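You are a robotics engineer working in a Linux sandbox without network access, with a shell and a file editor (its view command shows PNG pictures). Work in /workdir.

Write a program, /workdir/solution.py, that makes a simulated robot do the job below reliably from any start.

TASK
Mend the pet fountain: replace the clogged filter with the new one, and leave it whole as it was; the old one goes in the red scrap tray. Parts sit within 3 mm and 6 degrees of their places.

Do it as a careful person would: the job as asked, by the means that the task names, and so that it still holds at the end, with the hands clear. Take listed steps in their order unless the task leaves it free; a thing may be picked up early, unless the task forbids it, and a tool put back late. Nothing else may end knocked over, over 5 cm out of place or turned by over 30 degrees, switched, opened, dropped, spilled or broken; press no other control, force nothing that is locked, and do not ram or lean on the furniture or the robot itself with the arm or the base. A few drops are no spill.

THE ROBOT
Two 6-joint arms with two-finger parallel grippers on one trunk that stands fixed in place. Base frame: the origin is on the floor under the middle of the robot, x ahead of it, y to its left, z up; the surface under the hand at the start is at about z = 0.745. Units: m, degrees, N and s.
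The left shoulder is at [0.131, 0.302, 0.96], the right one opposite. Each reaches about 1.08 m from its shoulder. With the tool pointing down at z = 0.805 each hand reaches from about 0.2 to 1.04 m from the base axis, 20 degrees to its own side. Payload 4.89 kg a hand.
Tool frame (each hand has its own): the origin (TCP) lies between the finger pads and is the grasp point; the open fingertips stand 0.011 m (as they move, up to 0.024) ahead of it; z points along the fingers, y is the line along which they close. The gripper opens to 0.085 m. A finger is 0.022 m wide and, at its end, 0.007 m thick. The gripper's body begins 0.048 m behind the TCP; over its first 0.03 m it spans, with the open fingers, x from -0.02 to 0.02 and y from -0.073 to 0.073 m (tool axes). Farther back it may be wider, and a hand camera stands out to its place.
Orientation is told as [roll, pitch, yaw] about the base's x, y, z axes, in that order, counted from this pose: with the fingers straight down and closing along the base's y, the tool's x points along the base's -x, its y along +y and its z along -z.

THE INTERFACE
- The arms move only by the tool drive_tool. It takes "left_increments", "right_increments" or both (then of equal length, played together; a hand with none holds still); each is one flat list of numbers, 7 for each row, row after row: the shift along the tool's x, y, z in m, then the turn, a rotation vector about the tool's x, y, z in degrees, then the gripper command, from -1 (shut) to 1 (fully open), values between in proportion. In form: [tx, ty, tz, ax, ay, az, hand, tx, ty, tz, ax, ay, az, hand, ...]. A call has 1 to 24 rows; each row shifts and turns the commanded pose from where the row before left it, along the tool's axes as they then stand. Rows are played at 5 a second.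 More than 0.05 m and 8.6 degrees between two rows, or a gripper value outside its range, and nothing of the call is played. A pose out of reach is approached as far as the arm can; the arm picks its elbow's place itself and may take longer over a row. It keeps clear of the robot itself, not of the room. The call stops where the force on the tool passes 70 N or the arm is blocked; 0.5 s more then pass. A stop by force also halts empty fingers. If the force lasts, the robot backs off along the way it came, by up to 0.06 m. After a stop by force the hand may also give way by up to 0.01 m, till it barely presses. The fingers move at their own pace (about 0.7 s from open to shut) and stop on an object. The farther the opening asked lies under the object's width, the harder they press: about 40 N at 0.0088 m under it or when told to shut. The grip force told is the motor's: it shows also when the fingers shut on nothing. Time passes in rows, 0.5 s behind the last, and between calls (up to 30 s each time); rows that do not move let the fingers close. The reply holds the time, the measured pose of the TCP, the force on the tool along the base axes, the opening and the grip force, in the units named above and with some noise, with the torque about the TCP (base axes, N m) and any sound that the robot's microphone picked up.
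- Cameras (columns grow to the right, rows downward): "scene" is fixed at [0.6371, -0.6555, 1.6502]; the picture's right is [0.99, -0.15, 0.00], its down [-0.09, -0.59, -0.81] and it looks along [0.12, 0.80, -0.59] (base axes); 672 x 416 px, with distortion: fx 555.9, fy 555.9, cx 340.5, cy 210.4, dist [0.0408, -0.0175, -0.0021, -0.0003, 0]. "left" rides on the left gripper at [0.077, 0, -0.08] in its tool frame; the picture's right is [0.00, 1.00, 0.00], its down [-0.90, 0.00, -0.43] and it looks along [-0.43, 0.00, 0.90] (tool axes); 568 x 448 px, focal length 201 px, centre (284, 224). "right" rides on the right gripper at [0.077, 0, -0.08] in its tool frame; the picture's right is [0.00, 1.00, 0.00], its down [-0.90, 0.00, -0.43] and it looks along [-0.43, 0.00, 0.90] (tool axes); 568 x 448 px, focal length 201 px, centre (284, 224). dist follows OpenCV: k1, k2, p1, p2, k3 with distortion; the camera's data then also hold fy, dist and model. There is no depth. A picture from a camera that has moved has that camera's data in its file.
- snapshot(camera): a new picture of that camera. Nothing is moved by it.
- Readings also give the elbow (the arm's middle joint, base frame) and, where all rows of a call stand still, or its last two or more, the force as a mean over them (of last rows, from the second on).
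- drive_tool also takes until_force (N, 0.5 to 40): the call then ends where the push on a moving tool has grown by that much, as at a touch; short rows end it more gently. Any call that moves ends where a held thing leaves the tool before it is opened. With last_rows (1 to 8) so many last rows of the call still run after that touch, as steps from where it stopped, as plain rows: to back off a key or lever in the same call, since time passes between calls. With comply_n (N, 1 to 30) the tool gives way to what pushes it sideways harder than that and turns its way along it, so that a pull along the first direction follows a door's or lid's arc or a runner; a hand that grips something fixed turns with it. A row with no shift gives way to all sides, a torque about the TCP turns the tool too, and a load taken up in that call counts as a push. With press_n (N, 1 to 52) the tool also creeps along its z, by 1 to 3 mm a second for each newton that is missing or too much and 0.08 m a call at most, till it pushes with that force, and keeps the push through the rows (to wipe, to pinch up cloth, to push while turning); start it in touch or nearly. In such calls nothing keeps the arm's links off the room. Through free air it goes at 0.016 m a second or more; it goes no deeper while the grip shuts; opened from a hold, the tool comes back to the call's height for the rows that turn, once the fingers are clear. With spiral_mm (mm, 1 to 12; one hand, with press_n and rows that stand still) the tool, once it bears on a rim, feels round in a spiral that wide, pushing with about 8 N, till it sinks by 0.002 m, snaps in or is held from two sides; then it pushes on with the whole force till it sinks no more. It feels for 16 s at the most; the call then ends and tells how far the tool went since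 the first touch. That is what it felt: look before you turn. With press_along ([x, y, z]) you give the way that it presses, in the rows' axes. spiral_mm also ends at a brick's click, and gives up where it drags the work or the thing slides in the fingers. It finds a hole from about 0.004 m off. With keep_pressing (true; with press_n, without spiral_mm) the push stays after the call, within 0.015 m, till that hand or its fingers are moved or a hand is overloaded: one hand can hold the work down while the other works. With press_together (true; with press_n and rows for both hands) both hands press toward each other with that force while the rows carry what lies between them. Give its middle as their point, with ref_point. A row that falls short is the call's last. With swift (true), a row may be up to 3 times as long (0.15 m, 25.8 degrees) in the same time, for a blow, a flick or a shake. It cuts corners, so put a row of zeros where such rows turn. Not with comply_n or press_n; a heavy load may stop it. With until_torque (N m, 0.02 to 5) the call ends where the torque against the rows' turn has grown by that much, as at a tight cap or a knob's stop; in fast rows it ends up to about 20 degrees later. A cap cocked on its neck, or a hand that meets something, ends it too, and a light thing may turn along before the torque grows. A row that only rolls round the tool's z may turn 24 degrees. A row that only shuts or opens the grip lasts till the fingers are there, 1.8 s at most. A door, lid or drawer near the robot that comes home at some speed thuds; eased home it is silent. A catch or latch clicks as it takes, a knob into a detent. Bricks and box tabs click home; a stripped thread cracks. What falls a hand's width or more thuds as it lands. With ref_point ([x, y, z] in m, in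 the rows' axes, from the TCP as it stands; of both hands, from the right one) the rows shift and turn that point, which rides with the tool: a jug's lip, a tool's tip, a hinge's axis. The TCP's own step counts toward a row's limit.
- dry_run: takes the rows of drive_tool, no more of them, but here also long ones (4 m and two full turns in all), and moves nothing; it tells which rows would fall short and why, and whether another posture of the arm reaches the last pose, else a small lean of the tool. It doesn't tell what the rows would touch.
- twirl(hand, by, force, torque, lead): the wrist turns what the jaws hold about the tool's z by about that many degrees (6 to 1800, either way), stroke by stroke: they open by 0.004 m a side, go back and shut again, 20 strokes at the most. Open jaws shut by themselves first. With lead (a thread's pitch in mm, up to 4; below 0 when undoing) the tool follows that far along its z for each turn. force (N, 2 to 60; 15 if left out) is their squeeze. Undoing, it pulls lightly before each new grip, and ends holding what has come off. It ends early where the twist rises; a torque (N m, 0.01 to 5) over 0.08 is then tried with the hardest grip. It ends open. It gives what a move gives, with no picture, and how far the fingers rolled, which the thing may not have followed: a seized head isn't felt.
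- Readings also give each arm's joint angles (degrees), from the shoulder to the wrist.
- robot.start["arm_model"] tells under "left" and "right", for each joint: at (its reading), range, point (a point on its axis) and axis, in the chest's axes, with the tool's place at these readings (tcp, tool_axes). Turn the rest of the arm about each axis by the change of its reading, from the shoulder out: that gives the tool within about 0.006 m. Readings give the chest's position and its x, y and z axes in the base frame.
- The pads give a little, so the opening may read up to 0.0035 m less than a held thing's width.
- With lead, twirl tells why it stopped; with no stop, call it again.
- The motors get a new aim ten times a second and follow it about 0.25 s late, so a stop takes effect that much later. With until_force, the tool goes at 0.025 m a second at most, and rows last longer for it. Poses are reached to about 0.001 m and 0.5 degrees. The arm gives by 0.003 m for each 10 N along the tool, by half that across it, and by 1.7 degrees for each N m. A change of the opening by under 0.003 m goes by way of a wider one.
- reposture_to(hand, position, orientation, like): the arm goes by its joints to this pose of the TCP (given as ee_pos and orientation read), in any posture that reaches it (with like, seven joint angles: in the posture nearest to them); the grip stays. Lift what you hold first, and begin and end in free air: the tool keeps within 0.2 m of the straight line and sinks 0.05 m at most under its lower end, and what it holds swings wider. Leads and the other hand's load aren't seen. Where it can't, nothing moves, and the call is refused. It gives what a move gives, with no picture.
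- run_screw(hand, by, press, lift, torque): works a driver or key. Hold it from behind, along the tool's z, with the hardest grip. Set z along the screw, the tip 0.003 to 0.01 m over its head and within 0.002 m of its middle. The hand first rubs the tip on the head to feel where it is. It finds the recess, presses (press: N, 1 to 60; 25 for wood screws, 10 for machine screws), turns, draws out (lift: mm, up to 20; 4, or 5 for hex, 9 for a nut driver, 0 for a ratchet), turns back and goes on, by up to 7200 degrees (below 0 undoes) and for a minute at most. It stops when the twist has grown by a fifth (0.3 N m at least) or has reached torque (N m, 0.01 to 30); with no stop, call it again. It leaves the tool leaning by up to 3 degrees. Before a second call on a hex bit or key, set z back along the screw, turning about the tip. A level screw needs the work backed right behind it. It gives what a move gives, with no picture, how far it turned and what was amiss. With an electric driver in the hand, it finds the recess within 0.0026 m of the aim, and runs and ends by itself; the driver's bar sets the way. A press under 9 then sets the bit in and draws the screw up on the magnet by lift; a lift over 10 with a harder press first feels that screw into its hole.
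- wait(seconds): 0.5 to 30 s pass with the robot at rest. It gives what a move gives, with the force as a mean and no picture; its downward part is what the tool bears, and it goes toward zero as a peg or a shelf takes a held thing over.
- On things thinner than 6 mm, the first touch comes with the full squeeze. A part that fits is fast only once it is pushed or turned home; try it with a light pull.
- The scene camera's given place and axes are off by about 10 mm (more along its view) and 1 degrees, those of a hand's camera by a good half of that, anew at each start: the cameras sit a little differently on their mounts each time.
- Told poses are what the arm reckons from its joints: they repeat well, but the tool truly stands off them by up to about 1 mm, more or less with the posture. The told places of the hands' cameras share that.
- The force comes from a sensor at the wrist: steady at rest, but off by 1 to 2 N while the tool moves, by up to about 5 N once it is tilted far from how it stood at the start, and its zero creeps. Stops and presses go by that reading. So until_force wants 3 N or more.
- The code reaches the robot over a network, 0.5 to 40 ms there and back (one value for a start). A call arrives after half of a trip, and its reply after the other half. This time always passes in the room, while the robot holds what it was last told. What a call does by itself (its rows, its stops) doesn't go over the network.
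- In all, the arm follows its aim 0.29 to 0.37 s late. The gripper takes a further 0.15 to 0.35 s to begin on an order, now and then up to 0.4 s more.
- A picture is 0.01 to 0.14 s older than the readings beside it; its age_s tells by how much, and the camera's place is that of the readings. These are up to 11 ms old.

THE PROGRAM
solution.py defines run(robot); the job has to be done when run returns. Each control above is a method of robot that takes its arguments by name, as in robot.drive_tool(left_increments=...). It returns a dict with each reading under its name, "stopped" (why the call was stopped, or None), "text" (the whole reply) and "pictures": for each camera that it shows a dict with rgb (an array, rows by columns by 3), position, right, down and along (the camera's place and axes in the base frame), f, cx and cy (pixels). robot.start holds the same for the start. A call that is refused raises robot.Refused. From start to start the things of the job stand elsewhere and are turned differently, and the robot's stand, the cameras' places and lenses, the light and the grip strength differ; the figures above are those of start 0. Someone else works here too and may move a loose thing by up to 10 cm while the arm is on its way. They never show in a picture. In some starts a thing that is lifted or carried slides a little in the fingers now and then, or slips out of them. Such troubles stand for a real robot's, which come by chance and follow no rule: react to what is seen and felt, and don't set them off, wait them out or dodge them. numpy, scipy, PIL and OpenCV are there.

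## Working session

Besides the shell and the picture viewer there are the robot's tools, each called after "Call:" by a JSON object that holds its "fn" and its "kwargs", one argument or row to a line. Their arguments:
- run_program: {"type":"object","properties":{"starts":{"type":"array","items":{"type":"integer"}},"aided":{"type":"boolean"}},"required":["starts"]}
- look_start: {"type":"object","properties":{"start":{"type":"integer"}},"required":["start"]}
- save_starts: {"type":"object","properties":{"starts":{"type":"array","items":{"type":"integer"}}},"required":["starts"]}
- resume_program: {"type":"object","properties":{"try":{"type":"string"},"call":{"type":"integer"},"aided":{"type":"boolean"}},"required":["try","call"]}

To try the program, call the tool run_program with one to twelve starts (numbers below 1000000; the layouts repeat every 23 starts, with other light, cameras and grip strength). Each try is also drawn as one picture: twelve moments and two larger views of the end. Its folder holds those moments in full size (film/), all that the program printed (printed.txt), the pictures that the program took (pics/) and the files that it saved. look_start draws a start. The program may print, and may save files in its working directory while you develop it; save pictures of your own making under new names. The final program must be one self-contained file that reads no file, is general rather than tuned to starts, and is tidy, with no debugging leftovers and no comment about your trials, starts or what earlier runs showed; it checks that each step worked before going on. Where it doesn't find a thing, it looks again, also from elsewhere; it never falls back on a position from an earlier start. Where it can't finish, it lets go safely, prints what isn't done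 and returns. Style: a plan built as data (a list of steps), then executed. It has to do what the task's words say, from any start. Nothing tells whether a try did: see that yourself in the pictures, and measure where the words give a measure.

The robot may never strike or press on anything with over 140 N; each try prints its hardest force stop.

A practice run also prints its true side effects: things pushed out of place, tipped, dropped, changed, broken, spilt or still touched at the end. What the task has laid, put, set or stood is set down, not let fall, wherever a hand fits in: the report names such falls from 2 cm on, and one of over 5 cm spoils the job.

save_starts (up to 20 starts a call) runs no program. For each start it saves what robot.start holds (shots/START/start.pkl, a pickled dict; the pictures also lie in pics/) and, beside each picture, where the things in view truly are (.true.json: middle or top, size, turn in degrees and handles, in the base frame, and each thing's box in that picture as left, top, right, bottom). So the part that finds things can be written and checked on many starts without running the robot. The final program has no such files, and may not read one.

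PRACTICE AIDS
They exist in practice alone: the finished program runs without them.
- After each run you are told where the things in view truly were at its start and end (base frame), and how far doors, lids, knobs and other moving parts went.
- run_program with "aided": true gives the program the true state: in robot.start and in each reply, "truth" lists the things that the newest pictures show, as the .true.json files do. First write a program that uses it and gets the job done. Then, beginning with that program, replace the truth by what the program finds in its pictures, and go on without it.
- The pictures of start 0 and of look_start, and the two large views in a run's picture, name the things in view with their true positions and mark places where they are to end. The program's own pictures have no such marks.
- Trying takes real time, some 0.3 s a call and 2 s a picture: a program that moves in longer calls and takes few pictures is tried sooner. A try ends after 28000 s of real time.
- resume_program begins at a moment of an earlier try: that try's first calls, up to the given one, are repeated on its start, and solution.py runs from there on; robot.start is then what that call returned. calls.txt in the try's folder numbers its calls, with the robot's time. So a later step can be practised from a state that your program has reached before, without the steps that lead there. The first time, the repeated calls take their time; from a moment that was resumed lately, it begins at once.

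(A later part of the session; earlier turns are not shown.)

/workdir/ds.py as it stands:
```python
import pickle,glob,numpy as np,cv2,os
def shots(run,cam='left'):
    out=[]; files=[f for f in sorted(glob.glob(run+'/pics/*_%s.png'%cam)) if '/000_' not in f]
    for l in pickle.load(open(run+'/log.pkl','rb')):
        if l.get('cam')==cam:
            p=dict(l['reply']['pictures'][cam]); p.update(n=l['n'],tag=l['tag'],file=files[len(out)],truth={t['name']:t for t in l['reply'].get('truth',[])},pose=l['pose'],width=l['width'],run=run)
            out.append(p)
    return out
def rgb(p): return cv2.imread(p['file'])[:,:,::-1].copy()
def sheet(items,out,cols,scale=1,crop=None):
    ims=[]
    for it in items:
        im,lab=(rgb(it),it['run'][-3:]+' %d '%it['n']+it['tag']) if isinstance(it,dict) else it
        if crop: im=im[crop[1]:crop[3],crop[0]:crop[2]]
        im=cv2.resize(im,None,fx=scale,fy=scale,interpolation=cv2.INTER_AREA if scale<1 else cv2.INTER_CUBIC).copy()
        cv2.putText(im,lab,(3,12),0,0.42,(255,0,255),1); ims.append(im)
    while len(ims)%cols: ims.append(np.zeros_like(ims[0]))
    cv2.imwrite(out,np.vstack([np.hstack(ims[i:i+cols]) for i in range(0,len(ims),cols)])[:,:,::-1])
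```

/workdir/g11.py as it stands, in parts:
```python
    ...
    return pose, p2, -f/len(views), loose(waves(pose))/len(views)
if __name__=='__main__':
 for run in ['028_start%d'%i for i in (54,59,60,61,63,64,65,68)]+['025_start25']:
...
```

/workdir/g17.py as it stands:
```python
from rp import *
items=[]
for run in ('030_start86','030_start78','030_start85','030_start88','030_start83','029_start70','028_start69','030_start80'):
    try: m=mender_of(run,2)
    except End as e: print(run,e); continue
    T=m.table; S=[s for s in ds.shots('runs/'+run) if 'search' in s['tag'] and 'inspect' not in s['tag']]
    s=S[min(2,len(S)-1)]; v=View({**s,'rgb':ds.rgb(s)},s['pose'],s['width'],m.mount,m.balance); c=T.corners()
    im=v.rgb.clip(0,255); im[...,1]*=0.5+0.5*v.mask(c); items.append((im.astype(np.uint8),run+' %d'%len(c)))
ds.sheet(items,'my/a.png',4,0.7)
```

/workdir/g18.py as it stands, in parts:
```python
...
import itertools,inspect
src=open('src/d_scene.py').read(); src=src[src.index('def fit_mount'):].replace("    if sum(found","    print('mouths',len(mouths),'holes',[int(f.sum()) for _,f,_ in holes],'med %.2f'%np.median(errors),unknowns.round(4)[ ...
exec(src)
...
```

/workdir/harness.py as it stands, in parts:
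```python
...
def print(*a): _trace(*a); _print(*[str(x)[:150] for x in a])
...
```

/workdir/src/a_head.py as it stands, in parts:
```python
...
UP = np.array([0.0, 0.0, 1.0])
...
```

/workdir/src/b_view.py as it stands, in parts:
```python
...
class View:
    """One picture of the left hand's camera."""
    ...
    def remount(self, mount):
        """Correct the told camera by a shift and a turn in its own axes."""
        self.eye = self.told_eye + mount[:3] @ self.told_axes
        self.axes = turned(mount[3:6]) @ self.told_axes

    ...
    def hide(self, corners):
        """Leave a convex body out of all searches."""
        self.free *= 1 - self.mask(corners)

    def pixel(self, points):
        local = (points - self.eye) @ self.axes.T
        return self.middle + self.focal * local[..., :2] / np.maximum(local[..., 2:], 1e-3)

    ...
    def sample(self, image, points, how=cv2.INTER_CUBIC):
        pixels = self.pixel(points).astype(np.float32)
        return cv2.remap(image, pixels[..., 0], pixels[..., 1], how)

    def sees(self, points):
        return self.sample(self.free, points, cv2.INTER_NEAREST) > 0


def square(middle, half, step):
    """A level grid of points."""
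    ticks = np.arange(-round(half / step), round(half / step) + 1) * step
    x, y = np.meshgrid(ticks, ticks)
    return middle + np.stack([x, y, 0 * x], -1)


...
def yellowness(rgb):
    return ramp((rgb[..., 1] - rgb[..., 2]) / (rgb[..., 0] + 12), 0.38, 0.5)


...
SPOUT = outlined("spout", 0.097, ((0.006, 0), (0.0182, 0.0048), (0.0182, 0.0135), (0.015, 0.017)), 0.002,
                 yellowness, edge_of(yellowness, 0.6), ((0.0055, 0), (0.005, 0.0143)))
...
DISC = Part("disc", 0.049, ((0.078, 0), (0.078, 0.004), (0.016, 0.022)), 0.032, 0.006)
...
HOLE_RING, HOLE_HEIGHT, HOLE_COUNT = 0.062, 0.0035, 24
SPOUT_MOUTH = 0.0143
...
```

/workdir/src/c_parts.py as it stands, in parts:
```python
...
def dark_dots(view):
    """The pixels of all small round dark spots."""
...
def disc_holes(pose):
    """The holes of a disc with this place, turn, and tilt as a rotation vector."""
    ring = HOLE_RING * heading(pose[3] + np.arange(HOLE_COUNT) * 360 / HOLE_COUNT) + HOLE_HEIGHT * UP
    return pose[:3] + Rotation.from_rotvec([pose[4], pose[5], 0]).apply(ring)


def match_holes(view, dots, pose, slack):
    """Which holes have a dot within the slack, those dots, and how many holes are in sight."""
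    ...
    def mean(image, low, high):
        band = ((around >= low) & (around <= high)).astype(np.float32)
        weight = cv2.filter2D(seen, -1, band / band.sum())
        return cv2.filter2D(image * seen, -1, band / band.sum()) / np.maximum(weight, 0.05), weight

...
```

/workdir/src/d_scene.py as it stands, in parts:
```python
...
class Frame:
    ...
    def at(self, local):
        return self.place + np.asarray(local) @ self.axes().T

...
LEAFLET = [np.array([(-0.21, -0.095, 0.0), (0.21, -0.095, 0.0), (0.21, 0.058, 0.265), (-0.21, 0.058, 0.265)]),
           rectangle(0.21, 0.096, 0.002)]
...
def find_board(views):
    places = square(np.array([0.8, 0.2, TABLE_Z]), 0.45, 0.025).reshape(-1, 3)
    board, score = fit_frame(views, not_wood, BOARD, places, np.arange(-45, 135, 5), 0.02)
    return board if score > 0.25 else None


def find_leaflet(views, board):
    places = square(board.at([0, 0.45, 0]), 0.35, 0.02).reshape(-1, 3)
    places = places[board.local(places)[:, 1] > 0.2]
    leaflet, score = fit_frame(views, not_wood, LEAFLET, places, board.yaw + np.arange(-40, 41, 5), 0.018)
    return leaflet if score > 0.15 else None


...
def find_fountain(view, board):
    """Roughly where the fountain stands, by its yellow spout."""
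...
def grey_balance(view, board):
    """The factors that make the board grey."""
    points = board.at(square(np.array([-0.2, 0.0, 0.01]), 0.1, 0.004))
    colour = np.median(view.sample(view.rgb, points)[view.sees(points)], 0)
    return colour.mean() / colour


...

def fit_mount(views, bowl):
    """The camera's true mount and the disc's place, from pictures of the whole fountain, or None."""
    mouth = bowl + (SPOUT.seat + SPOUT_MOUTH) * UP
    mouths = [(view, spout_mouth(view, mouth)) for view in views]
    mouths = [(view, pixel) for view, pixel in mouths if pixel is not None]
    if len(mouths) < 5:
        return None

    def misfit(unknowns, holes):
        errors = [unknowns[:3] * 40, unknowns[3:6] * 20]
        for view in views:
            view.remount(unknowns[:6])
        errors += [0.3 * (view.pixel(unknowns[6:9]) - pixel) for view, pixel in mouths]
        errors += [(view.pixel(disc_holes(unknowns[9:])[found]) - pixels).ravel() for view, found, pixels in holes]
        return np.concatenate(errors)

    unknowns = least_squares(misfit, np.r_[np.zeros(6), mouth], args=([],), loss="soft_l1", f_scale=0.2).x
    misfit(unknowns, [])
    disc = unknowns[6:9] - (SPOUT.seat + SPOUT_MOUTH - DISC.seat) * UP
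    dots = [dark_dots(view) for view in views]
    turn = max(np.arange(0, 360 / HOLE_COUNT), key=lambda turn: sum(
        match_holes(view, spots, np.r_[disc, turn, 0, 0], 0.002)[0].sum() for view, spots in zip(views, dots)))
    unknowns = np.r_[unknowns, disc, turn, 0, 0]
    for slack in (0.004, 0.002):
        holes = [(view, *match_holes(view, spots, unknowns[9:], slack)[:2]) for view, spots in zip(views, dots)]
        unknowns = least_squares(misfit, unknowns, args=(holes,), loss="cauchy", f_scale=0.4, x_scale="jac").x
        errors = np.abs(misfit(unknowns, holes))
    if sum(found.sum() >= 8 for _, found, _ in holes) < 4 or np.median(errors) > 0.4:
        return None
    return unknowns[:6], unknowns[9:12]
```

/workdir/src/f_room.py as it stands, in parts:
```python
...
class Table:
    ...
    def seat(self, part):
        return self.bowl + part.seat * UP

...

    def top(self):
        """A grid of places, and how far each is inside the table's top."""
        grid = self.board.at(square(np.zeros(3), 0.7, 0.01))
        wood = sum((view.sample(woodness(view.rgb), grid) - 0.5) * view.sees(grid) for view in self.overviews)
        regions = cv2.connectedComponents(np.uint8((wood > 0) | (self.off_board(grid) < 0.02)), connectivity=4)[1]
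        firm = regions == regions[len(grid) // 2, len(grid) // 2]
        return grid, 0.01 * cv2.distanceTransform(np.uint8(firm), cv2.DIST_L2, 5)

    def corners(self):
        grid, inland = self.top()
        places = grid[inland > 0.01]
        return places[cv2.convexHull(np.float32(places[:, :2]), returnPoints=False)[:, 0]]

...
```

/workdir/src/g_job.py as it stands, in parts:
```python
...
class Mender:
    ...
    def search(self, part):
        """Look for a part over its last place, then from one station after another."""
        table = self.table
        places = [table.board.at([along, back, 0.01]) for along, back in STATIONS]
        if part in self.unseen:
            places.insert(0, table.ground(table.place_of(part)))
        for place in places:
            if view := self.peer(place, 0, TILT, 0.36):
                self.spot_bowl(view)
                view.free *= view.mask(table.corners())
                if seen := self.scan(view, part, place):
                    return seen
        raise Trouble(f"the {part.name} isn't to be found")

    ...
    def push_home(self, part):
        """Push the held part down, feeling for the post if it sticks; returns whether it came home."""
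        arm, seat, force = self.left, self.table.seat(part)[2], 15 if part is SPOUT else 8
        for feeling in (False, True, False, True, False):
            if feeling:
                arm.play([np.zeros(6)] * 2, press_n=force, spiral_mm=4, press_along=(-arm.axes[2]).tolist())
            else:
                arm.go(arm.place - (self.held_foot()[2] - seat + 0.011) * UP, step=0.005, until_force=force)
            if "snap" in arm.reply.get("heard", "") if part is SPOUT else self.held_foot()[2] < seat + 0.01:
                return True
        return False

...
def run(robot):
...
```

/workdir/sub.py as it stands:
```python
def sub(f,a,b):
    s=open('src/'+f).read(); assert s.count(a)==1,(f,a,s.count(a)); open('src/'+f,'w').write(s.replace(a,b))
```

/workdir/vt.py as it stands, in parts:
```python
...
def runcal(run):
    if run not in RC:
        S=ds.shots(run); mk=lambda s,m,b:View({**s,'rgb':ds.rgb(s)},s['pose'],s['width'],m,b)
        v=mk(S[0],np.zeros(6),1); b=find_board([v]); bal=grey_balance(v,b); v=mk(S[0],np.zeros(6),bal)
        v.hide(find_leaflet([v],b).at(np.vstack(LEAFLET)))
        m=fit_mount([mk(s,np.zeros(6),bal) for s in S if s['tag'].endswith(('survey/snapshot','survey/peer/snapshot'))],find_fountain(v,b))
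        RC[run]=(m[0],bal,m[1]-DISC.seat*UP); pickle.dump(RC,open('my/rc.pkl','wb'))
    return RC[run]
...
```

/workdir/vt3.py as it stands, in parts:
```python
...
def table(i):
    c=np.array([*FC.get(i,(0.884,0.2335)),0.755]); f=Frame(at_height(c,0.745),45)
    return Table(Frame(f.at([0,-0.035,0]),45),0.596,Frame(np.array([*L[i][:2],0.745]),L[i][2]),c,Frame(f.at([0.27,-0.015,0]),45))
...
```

```bash
cd /workdir && python - <<'E'
s=open('src/d_scene.py').read()
i=s.index('def fit_mount')
s=s[:i]+'''def fit_mount(views, bowl):
    """The camera's true mount and the disc's place, from pictures of the whole fountain, or None."""
    mouth = bowl + (SPOUT.seat + SPOUT_MOUTH) * UP
    mouths = [(view, pixel) for view in views if (pixel := spout_mouth(view, mouth)) is not None]
    if len(mouths) < 5:
        return None

    def misfit(unknowns, scale, holes=()):
        """The unknowns are the mount, the mouth's place and the disc's pose; errors beyond the scale fade."""
        for view in views:
            view.remount(unknowns[:6])
        errors = [0.3 * (view.pixel(unknowns[6:9]) - pixel) for view, pixel in mouths]
        errors += [view.pixel(disc_holes(unknowns[9:])[found]) - pixels for view, found, pixels in holes]
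        errors = np.vstack(errors)
        faded = errors / np.sqrt(1 + (errors ** 2).sum(1, keepdims=True) / scale ** 2)
        return np.r_[unknowns[:3] * 40, unknowns[3:6] * 20, faded.ravel()]

    unknowns = np.r_[np.zeros(6), mouth]
    for scale in (6, 3, 1.5, 0.7, 0.4):
        unknowns = least_squares(misfit, unknowns, args=(scale,), x_scale="jac").x
    misfit(unknowns, 1)
    disc = unknowns[6:9] - (SPOUT.seat + SPOUT_MOUTH - DISC.seat) * UP
    dots = [dark_dots(view) for view in views]

    def matches(pose, slack):
        return [(view, *match_holes(view, spots, pose, slack)[:2]) for view, spots in zip(views, dots)]

    poses = [np.r_[disc, turn, 0, 0] for turn in np.arange(0, 360 / HOLE_COUNT)]
    unknowns = np.r_[unknowns, max(poses, key=lambda pose: sum(found.sum() for _, found, _ in matches(pose, 0.002)))]
    for slack, scale in ((0.005, 3), (0.004, 1.5), (0.002, 0.6)):
        unknowns = least_squares(misfit, unknowns, args=(scale, matches(unknowns[9:], slack)), x_scale="jac").x
        misfit(unknowns, 1)
    if np.mean([found.mean() for _, found, _ in matches(unknowns[9:], 0.001)]) < 0.7:
        return None
    return unknowns[:6], unknowns[9:12]
'''
open('src/d_scene.py','w').write(s)
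E
cat > g19.py <<'E'
from vt import *
import glob,itertools,subprocess
from multiprocessing import Pool
def new_mouth(view, guess):
    points = square(guess, 0.045, 0.001)
    yellow = cv2.GaussianBlur(view.sample(yellowness(view.rgb), points) * view.sees(points), (0, 0), 9)
    if yellow.max() < 0.2:
        return None
    points = square(points[np.unravel_index(yellow.argmax(), yellow.shape)], 0.02, 0.00025)
    red = view.sample(view.rgb, points)[..., 0].copy()
    pit = cv2.GaussianBlur(cv2.morphologyEx(red, cv2.MORPH_BLACKHAT, np.ones((49, 49))), (0, 0), 12)
    return view.pixel(points[np.unravel_index(pit.argmax(), pit.shape)])
src=open('src/d_scene.py').read(); src=src[src.index('def fit_mount'):].replace("    if np.mean([found","    global INFO; INFO=(np.array([np.abs(v.pixel(unknowns[6:9])-p).max() for v,p in mouths]),np.mean([f.mean() for _,f,_ in matches(unknowns[9:],0.001)]),unknowns)\n    if np.mean([found")
exec(src); old_mouth=spout_mouth
o=open(sorted(glob.glob('src_bak_*'))[-1]+'/d_scene.py').read(); exec(o[o.index('def fit_mount'):].replace('fit_mount','fit_old'))
def one(run):
    global spout_mouth
    S=ds.shots(run); mk=lambda s,m,b:View({**s,'rgb':ds.rgb(s)},s['pose'],s['width'],m,b)
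    v=mk(S[0],np.zeros(6),1); b=find_board([v]); bal=grey_balance(v,b); v=mk(S[0],np.zeros(6),bal)
    v.hide(find_leaflet([v],b).at(np.vstack(LEAFLET))); bowl=find_fountain(v,b)
    G=[s for s in S if s['tag'].endswith('survey/peer/snapshot')][:8]; out=run[5:]; U=[]
    if len(G)<5: return out
    spout_mouth=old_mouth; r0=fit_old([mk(s,np.zeros(6),bal) for s in G],bowl)
    for spout_mouth in (old_mouth,new_mouth):
        t0=time.time(); r=fit_mount([mk(s,np.zeros(6),bal) for s in G],bowl); e=INFO[0]; U.append(INFO[2])
        out+=' | %s out%d holes %.2f'%('ok' if r else 'FAIL',(e>2).sum(),INFO[1])
    return out+' d %.2f'%(1000*np.abs(U[0]-U[1])[[0,1,2,9,10,11]].max())+(' vs old %.2f'%(1000*np.abs(U[0][[0,1,2,9,10,11]]-np.r_[r0[0][:3],r0[1]]).max()) if r0 else '')+' %.1fs'%(time.time()-t0)
if __name__=='__main__':
    R=[r for p in sys.argv[1:] for r in sorted(glob.glob('runs/%s*'%p))]
    with Pool(2) as P:
        for o in P.imap(one,R): print(o)
E
OMP_NUM_THREADS=1 python g19.py 026 027 029 030
```

```text
026_start35 | ok out0 holes 0.96 | ok out1 holes 0.96 d 0.01 vs old 0.01 0.4s
026_start36 | ok out0 holes 0.92 | FAIL out7 holes 0.04 d 21.84 vs old 0.18 1.6s
026_start37 | ok out0 holes 0.86 | ok out1 holes 0.87 d 0.01 vs old 0.15 0.5s
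026_start38 | ok out1 holes 0.91 | ok out0 holes 0.91 d 0.02 vs old 0.03 0.5s
026_start39 | ok out0 holes 0.97 | ok out1 holes 0.97 d 0.01 vs old 0.03 0.5s
026_start40 | ok out0 holes 0.95 | ok out3 holes 0.95 d 0.00 vs old 0.02 0.5s
026_start41 | ok out0 holes 0.96 | ok out0 holes 0.96 d 0.02 vs old 0.08 0.6s
026_start42 | ok out0 holes 0.95 | ok out2 holes 0.95 d 0.01 vs old 0.04 0.5s
026_start43 | ok out0 holes 0.95 | ok out0 holes 0.95 d 0.01 vs old 0.02 0.4s
026_start44 | ok out1 holes 0.90 | ok out1 holes 0.90 d 0.01 vs old 0.41 0.7s
026_start45 | ok out0 holes 0.97 | FAIL out2 holes 0.41 d 11.07 vs old 0.01 0.8s
026_start46 | ok out1 holes 0.95 | ok out3 holes 0.95 d 0.00 vs old 0.02 0.5s
027_start47 | ok out0 holes 0.96 | ok out1 holes 0.96 d 0.00 vs old 0.03 0.5s
027_start48 | ok out0 holes 0.95 | ok out0 holes 0.95 d 0.00 vs old 0.04 0.4s
027_start49 | ok out0 holes 0.96 | FAIL out4 holes 0.40 d 12.07 vs old 0.01 0.7s
027_start50 | ok out0 holes 0.96 | ok out2 holes 0.96 d 0.01 vs old 0.02 0.5s
027_start51 | ok out0 holes 0.89 | FAIL out5 holes 0.27 d 13.74 vs old 0.08 0.8s
027_start52 | ok out0 holes 0.96 | ok out2 holes 0.96 d 0.01 vs old 0.02 0.4s
027_start53 | ok out1 holes 0.96 | ok out0 holes 0.96 d 0.00 vs old 0.01 0.4s
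027_start54 | ok out0 holes 0.86 | FAIL out4 holes 0.30 d 13.55 vs old 0.01 0.8s
027_start55 | ok out1 holes 0.97 | ok out2 holes 0.97 d 0.01 vs old 0.02 0.4s
027_start56 | ok out1 holes 0.94 | ok out0 holes 0.94 d 0.00 vs old 0.02 0.4s
027_start57 | ok out0 holes 0.97 | FAIL out3 holes 0.41 d 11.41 vs old 0.04 0.8s
027_start58 | ok out0 holes 0.87 | FAIL out5 holes 0.14 d 15.80 vs old 0.28 0.9s
029_start70 | ok out0 holes 0.96 | ok out1 holes 0.96 d 0.02 vs old 0.04 0.5s
029_start71 | ok out1 holes 0.90 | ok out4 holes 0.90 d 0.01 vs old 0.06 0.5s
029_start72 | ok out0 holes 0.97 | FAIL out6 holes 0.40 d 9.80 vs old 0.03 0.8s
029_start73 | ok out0 holes 0.96 | ok out2 holes 0.96 d 0.00 vs old 0.02 0.4s
029_start74 | ok out0 holes 0.93 | FAIL out4 holes 0.54 d 2.15 vs old 0.05 0.8s
029_start75 | ok out0 holes 0.97 | ok out1 holes 0.97 d 0.00 vs old 0.03 0.4s
029_start76 | ok out0 holes 0.94 | ok out0 holes 0.94 d 0.06 vs old 0.02 0.4s
029_start77 | ok out0 holes 0.80 | ok out2 holes 0.80 d 0.01 vs old 0.12 0.5s
030_start78 | ok out0 holes 0.96 | ok out0 holes 0.96 d 0.00 vs old 0.01 0.4s
030_start79 | ok out0 holes 0.97 | ok out0 holes 0.97 d 0.00 vs old 0.06 0.4s
030_start80 | ok out1 holes 0.96 | ok out1 holes 0.96 d 0.01 vs old 0.01 0.4s
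030_start81 | ok out1 holes 0.95 | ok out0 holes 0.95 d 0.00 vs old 0.04 0.5s
030_start82 | ok out1 holes 0.95 | ok out1 holes 0.95 d 0.00 vs old 0.02 0.4s
030_start83 | ok out0 holes 0.95 | FAIL out5 holes 0.37 d 12.71 vs old 0.05 0.7s
030_start84 | ok out2 holes 0.96 | ok out1 holes 0.96 d 0.00 0.5s
030_start85 | ok out1 holes 0.96 | ok out3 holes 0.96 d 0.01 vs old 0.10 0.5s
030_start86 | ok out0 holes 0.88 | ok out3 holes 0.88 d 0.01 vs old 0.12 0.5s
030_start87 | ok out1 holes 0.92 | ok out2 holes 0.92 d 0.00 vs old 0.02 0.5s
030_start88 | ok out0 holes 0.95 | FAIL out6 holes 0.48 d 13.53 vs old 0.01 0.8s
030_start89 | ok out0 holes 0.96 | ok out1 holes 0.96 d 0.00 vs old 0.01 0.5s
```

```bash
cd /workdir && python - <<'E'
s=open('src/d_scene.py').read()
i=s.index('def fit_mount')
s=s[:i]+'''def adjust_mount(views, unknowns, mouths, holes, scale):
    """Fit the mount, the mouth's place and the disc's pose to these pixels; errors beyond the scale fade."""
    def misfit(unknowns):
        for view in views:
            view.remount(unknowns[:6])
        errors = [0.3 * (view.pixel(unknowns[6:9]) - pixel) for view, pixel in mouths]
        errors += [view.pixel(disc_holes(unknowns[9:])[found]) - pixels for view, found, pixels in holes]
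        errors = np.vstack(errors)
        faded = errors / np.sqrt(1 + (errors ** 2).sum(1, keepdims=True) / scale ** 2)
        return np.r_[unknowns[:3] * 40, unknowns[3:6] * 20, faded.ravel()]

    unknowns = least_squares(misfit, unknowns, x_scale="jac").x
    for view in views:
        view.remount(unknowns[:6])
    return unknowns


def fit_mount(views, bowl):
    """The camera's true mount and the disc's place, from pictures of the whole fountain, or None."""
    def holes(pose, slack):
        return [(view, *match_holes(view, spots, pose, slack)[:2]) for view, spots in zip(views, dots)]

    def share_found(pose, slack):
        return np.mean([found.mean() for _, found, _ in holes(pose, slack)])

    dots, mouth = [dark_dots(view) for view in views], bowl + (SPOUT.seat + SPOUT_MOUTH) * UP
    mouths = [(view, pixel) for view in views if (pixel := spout_mouth(view, mouth)) is not None]
    if len(mouths) < 5:
        return None
    unknowns = np.r_[np.zeros(6), mouth]
    for scale in (6, 3, 1.5, 0.7, 0.4):
        unknowns = adjust_mount(views, unknowns, mouths, [], scale)
    disc = unknowns[6:9] - (SPOUT.seat + SPOUT_MOUTH - DISC.seat) * UP
    poses = [np.r_[disc, turn, 0, 0] for turn in np.arange(0, 360 / HOLE_COUNT)]
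    unknowns = np.r_[unknowns, max(poses, key=lambda pose: share_found(pose, 0.002))]
    for slack, scale in ((0.005, 3), (0.004, 1.5), (0.002, 0.6)):
        unknowns = adjust_mount(views, unknowns, mouths, holes(unknowns[9:], slack), scale)
    return (unknowns[:6], unknowns[9:12]) if share_found(unknowns[9:], 0.001) > 0.62 else None
'''
open('src/d_scene.py','w').write(s)
from sub import sub
sub('f_room.py','''    def top(self):
        """A grid of places, and how far each is inside the table's top."""''','''    def top(self, views):
        """A grid of places, and how far each is inside the table's top as these views show it."""''')
sub('f_room.py','* view.sees(grid) for view in self.overviews)','* view.sees(grid) for view in views)')
sub('f_room.py','''    def corners(self):
        grid, inland = self.top()
        places = grid[inland > 0.01]
''','''    def corners(self, view):
        """The corners of the table's top, as far as they are known with this view."""
        grid, inland = self.top(self.overviews + [view])
        places = grid[inland > 0]
''')
sub('f_room.py','grid, inland = self.top()','grid, inland = self.top(self.overviews)')
sub('g_job.py','table.corners()','table.corners(view)')
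sub('g_job.py','''        arm, seat, force = self.left, self.table.seat(part)[2], 15 if part is SPOUT else 8
        for feeling in (False, True, False, True, False):
''','''        arm, seat = self.left, self.table.seat(part)[2]
        forces = (15, 15, 22, 22, 22) if part is SPOUT else (8,) * 5
        for feeling, force in zip((False, True, False, True, False), forces):
''')
E
sed -i 's/T.corners()/T.corners(v)/' g17.py; python g17.py; cat > g19.py <<'E'
from vt import *
import glob
from multiprocessing import Pool
src=open('src/d_scene.py').read(); exec(src[src.index('def fit_mount'):].replace("    return (unknowns[:6]","    return share_found(unknowns[9:],0.001)\n    return (unknowns[:6]"))
def one(run):
    S=ds.shots(run); mk=lambda s,m,b:View({**s,'rgb':ds.rgb(s)},s['pose'],s['width'],m,b)
    v=mk(S[0],np.zeros(6),1); b=find_board([v]); bal=grey_balance(v,b); v=mk(S[0],np.zeros(6),bal)
    v.hide(find_leaflet([v],b).at(np.vstack(LEAFLET))); bowl=find_fountain(v,b)
    G=[s for s in S if s['tag'].endswith(('survey/peer/snapshot','survey/snapshot'))][:8]
    return '%s:%.2f'%(run[14:],fit_mount([mk(s,np.zeros(6),bal) for s in G],bowl) or 0)
if __name__=='__main__':
    R=[r for p in sys.argv[1:] for r in sorted(glob.glob('runs/%s*'%p))]
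    with Pool(2) as P: print(*P.map(one,R))
E
OMP_NUM_THREADS=1 python g19.py 024 025 028 030
```

```text
23:0.96 24:0.92 25:0.96 26:0.95 27:0.94 28:0.96 29:0.95 30:0.96 31:0.97 32:0.96 33:0.97 34:0.95 25:0.96 26:0.95 31:0.97 33:0.97 54:0.83 59:0.92 60:0.92 61:0.97 62:0.93 63:0.94 64:0.96 65:0.96 66:0.95 67:0.92 68:0.95 69:0.97 78:0.96 79:0.97 80:0.96 81:0.95 82:0.95 83:0.95 84:0.96 85:0.96 86:0.88 87:0.92 88:0.95 89:0.96
```

View /workdir/my/a.png

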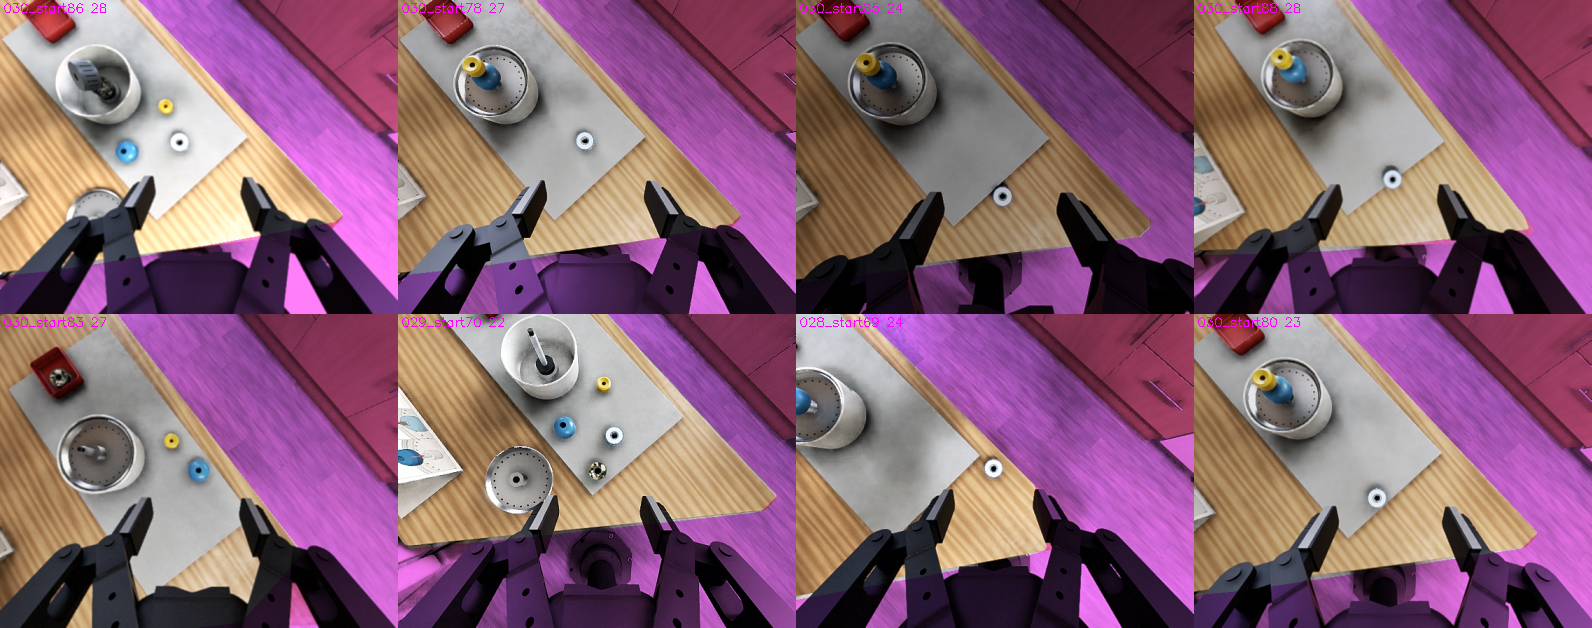

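```bash
cd /workdir && ls && cat build.sh && awk 'length>120{print FILENAME": "FNR}' src/*.py; wc -l src/*.py
```

```text
armm.py
aux2.py
build.sh
c1.py
c2.py
c3.py
cal0.py
clear.py
clear2.py
clear3.py
ds.py
ev.sh
exp.py
exp2.py
exp3.py
exp4.py
f1.py
f2.py
f3.py
f4.py
f5.py
f6.py
fn.sh
g1.py
g10.py
g11.py
g12.py
g13.py
g14.py
g15.py
g16.py
g17.py
g18.py
g19.py
g2.py
g3.py
g4.py
g5.py
g6.py
g7.py
g8.py
g9.py
geo.py
harness.py
hold.py
kin.py
leafs.py
lf.py
lib0.py
lib1.py
lib2.py
mont.py
my
ortho.py
pics
prof.py
r1.py
r2.py
r3.py
rp.py
runs
shots
solution.py
src
src_bak_0441
src_v1
start0
sub.py
summ.py
tj.py
tr.py
vface.py
vis0.py
vrad.py
vshow.py
vt.py
vt1.py
vt2.py
vt3.py
x_bowl.py
x_fall.py
x_slip.py
x_turn.py
#!/bin/sh
# build.sh [dev [extra.py]]
cd /workdir; cat src/*.py > solution.py
[ "$1" = dev ] && cat $2 harness.py >> solution.py
python -c "import solution" && wc -l solution.py
   93 src/a_head.py
  243 src/b_view.py
  363 src/c_parts.py
  172 src/d_scene.py
  119 src/e_arm.py
  299 src/f_room.py
  526 src/g_job.py
 1815 total
```

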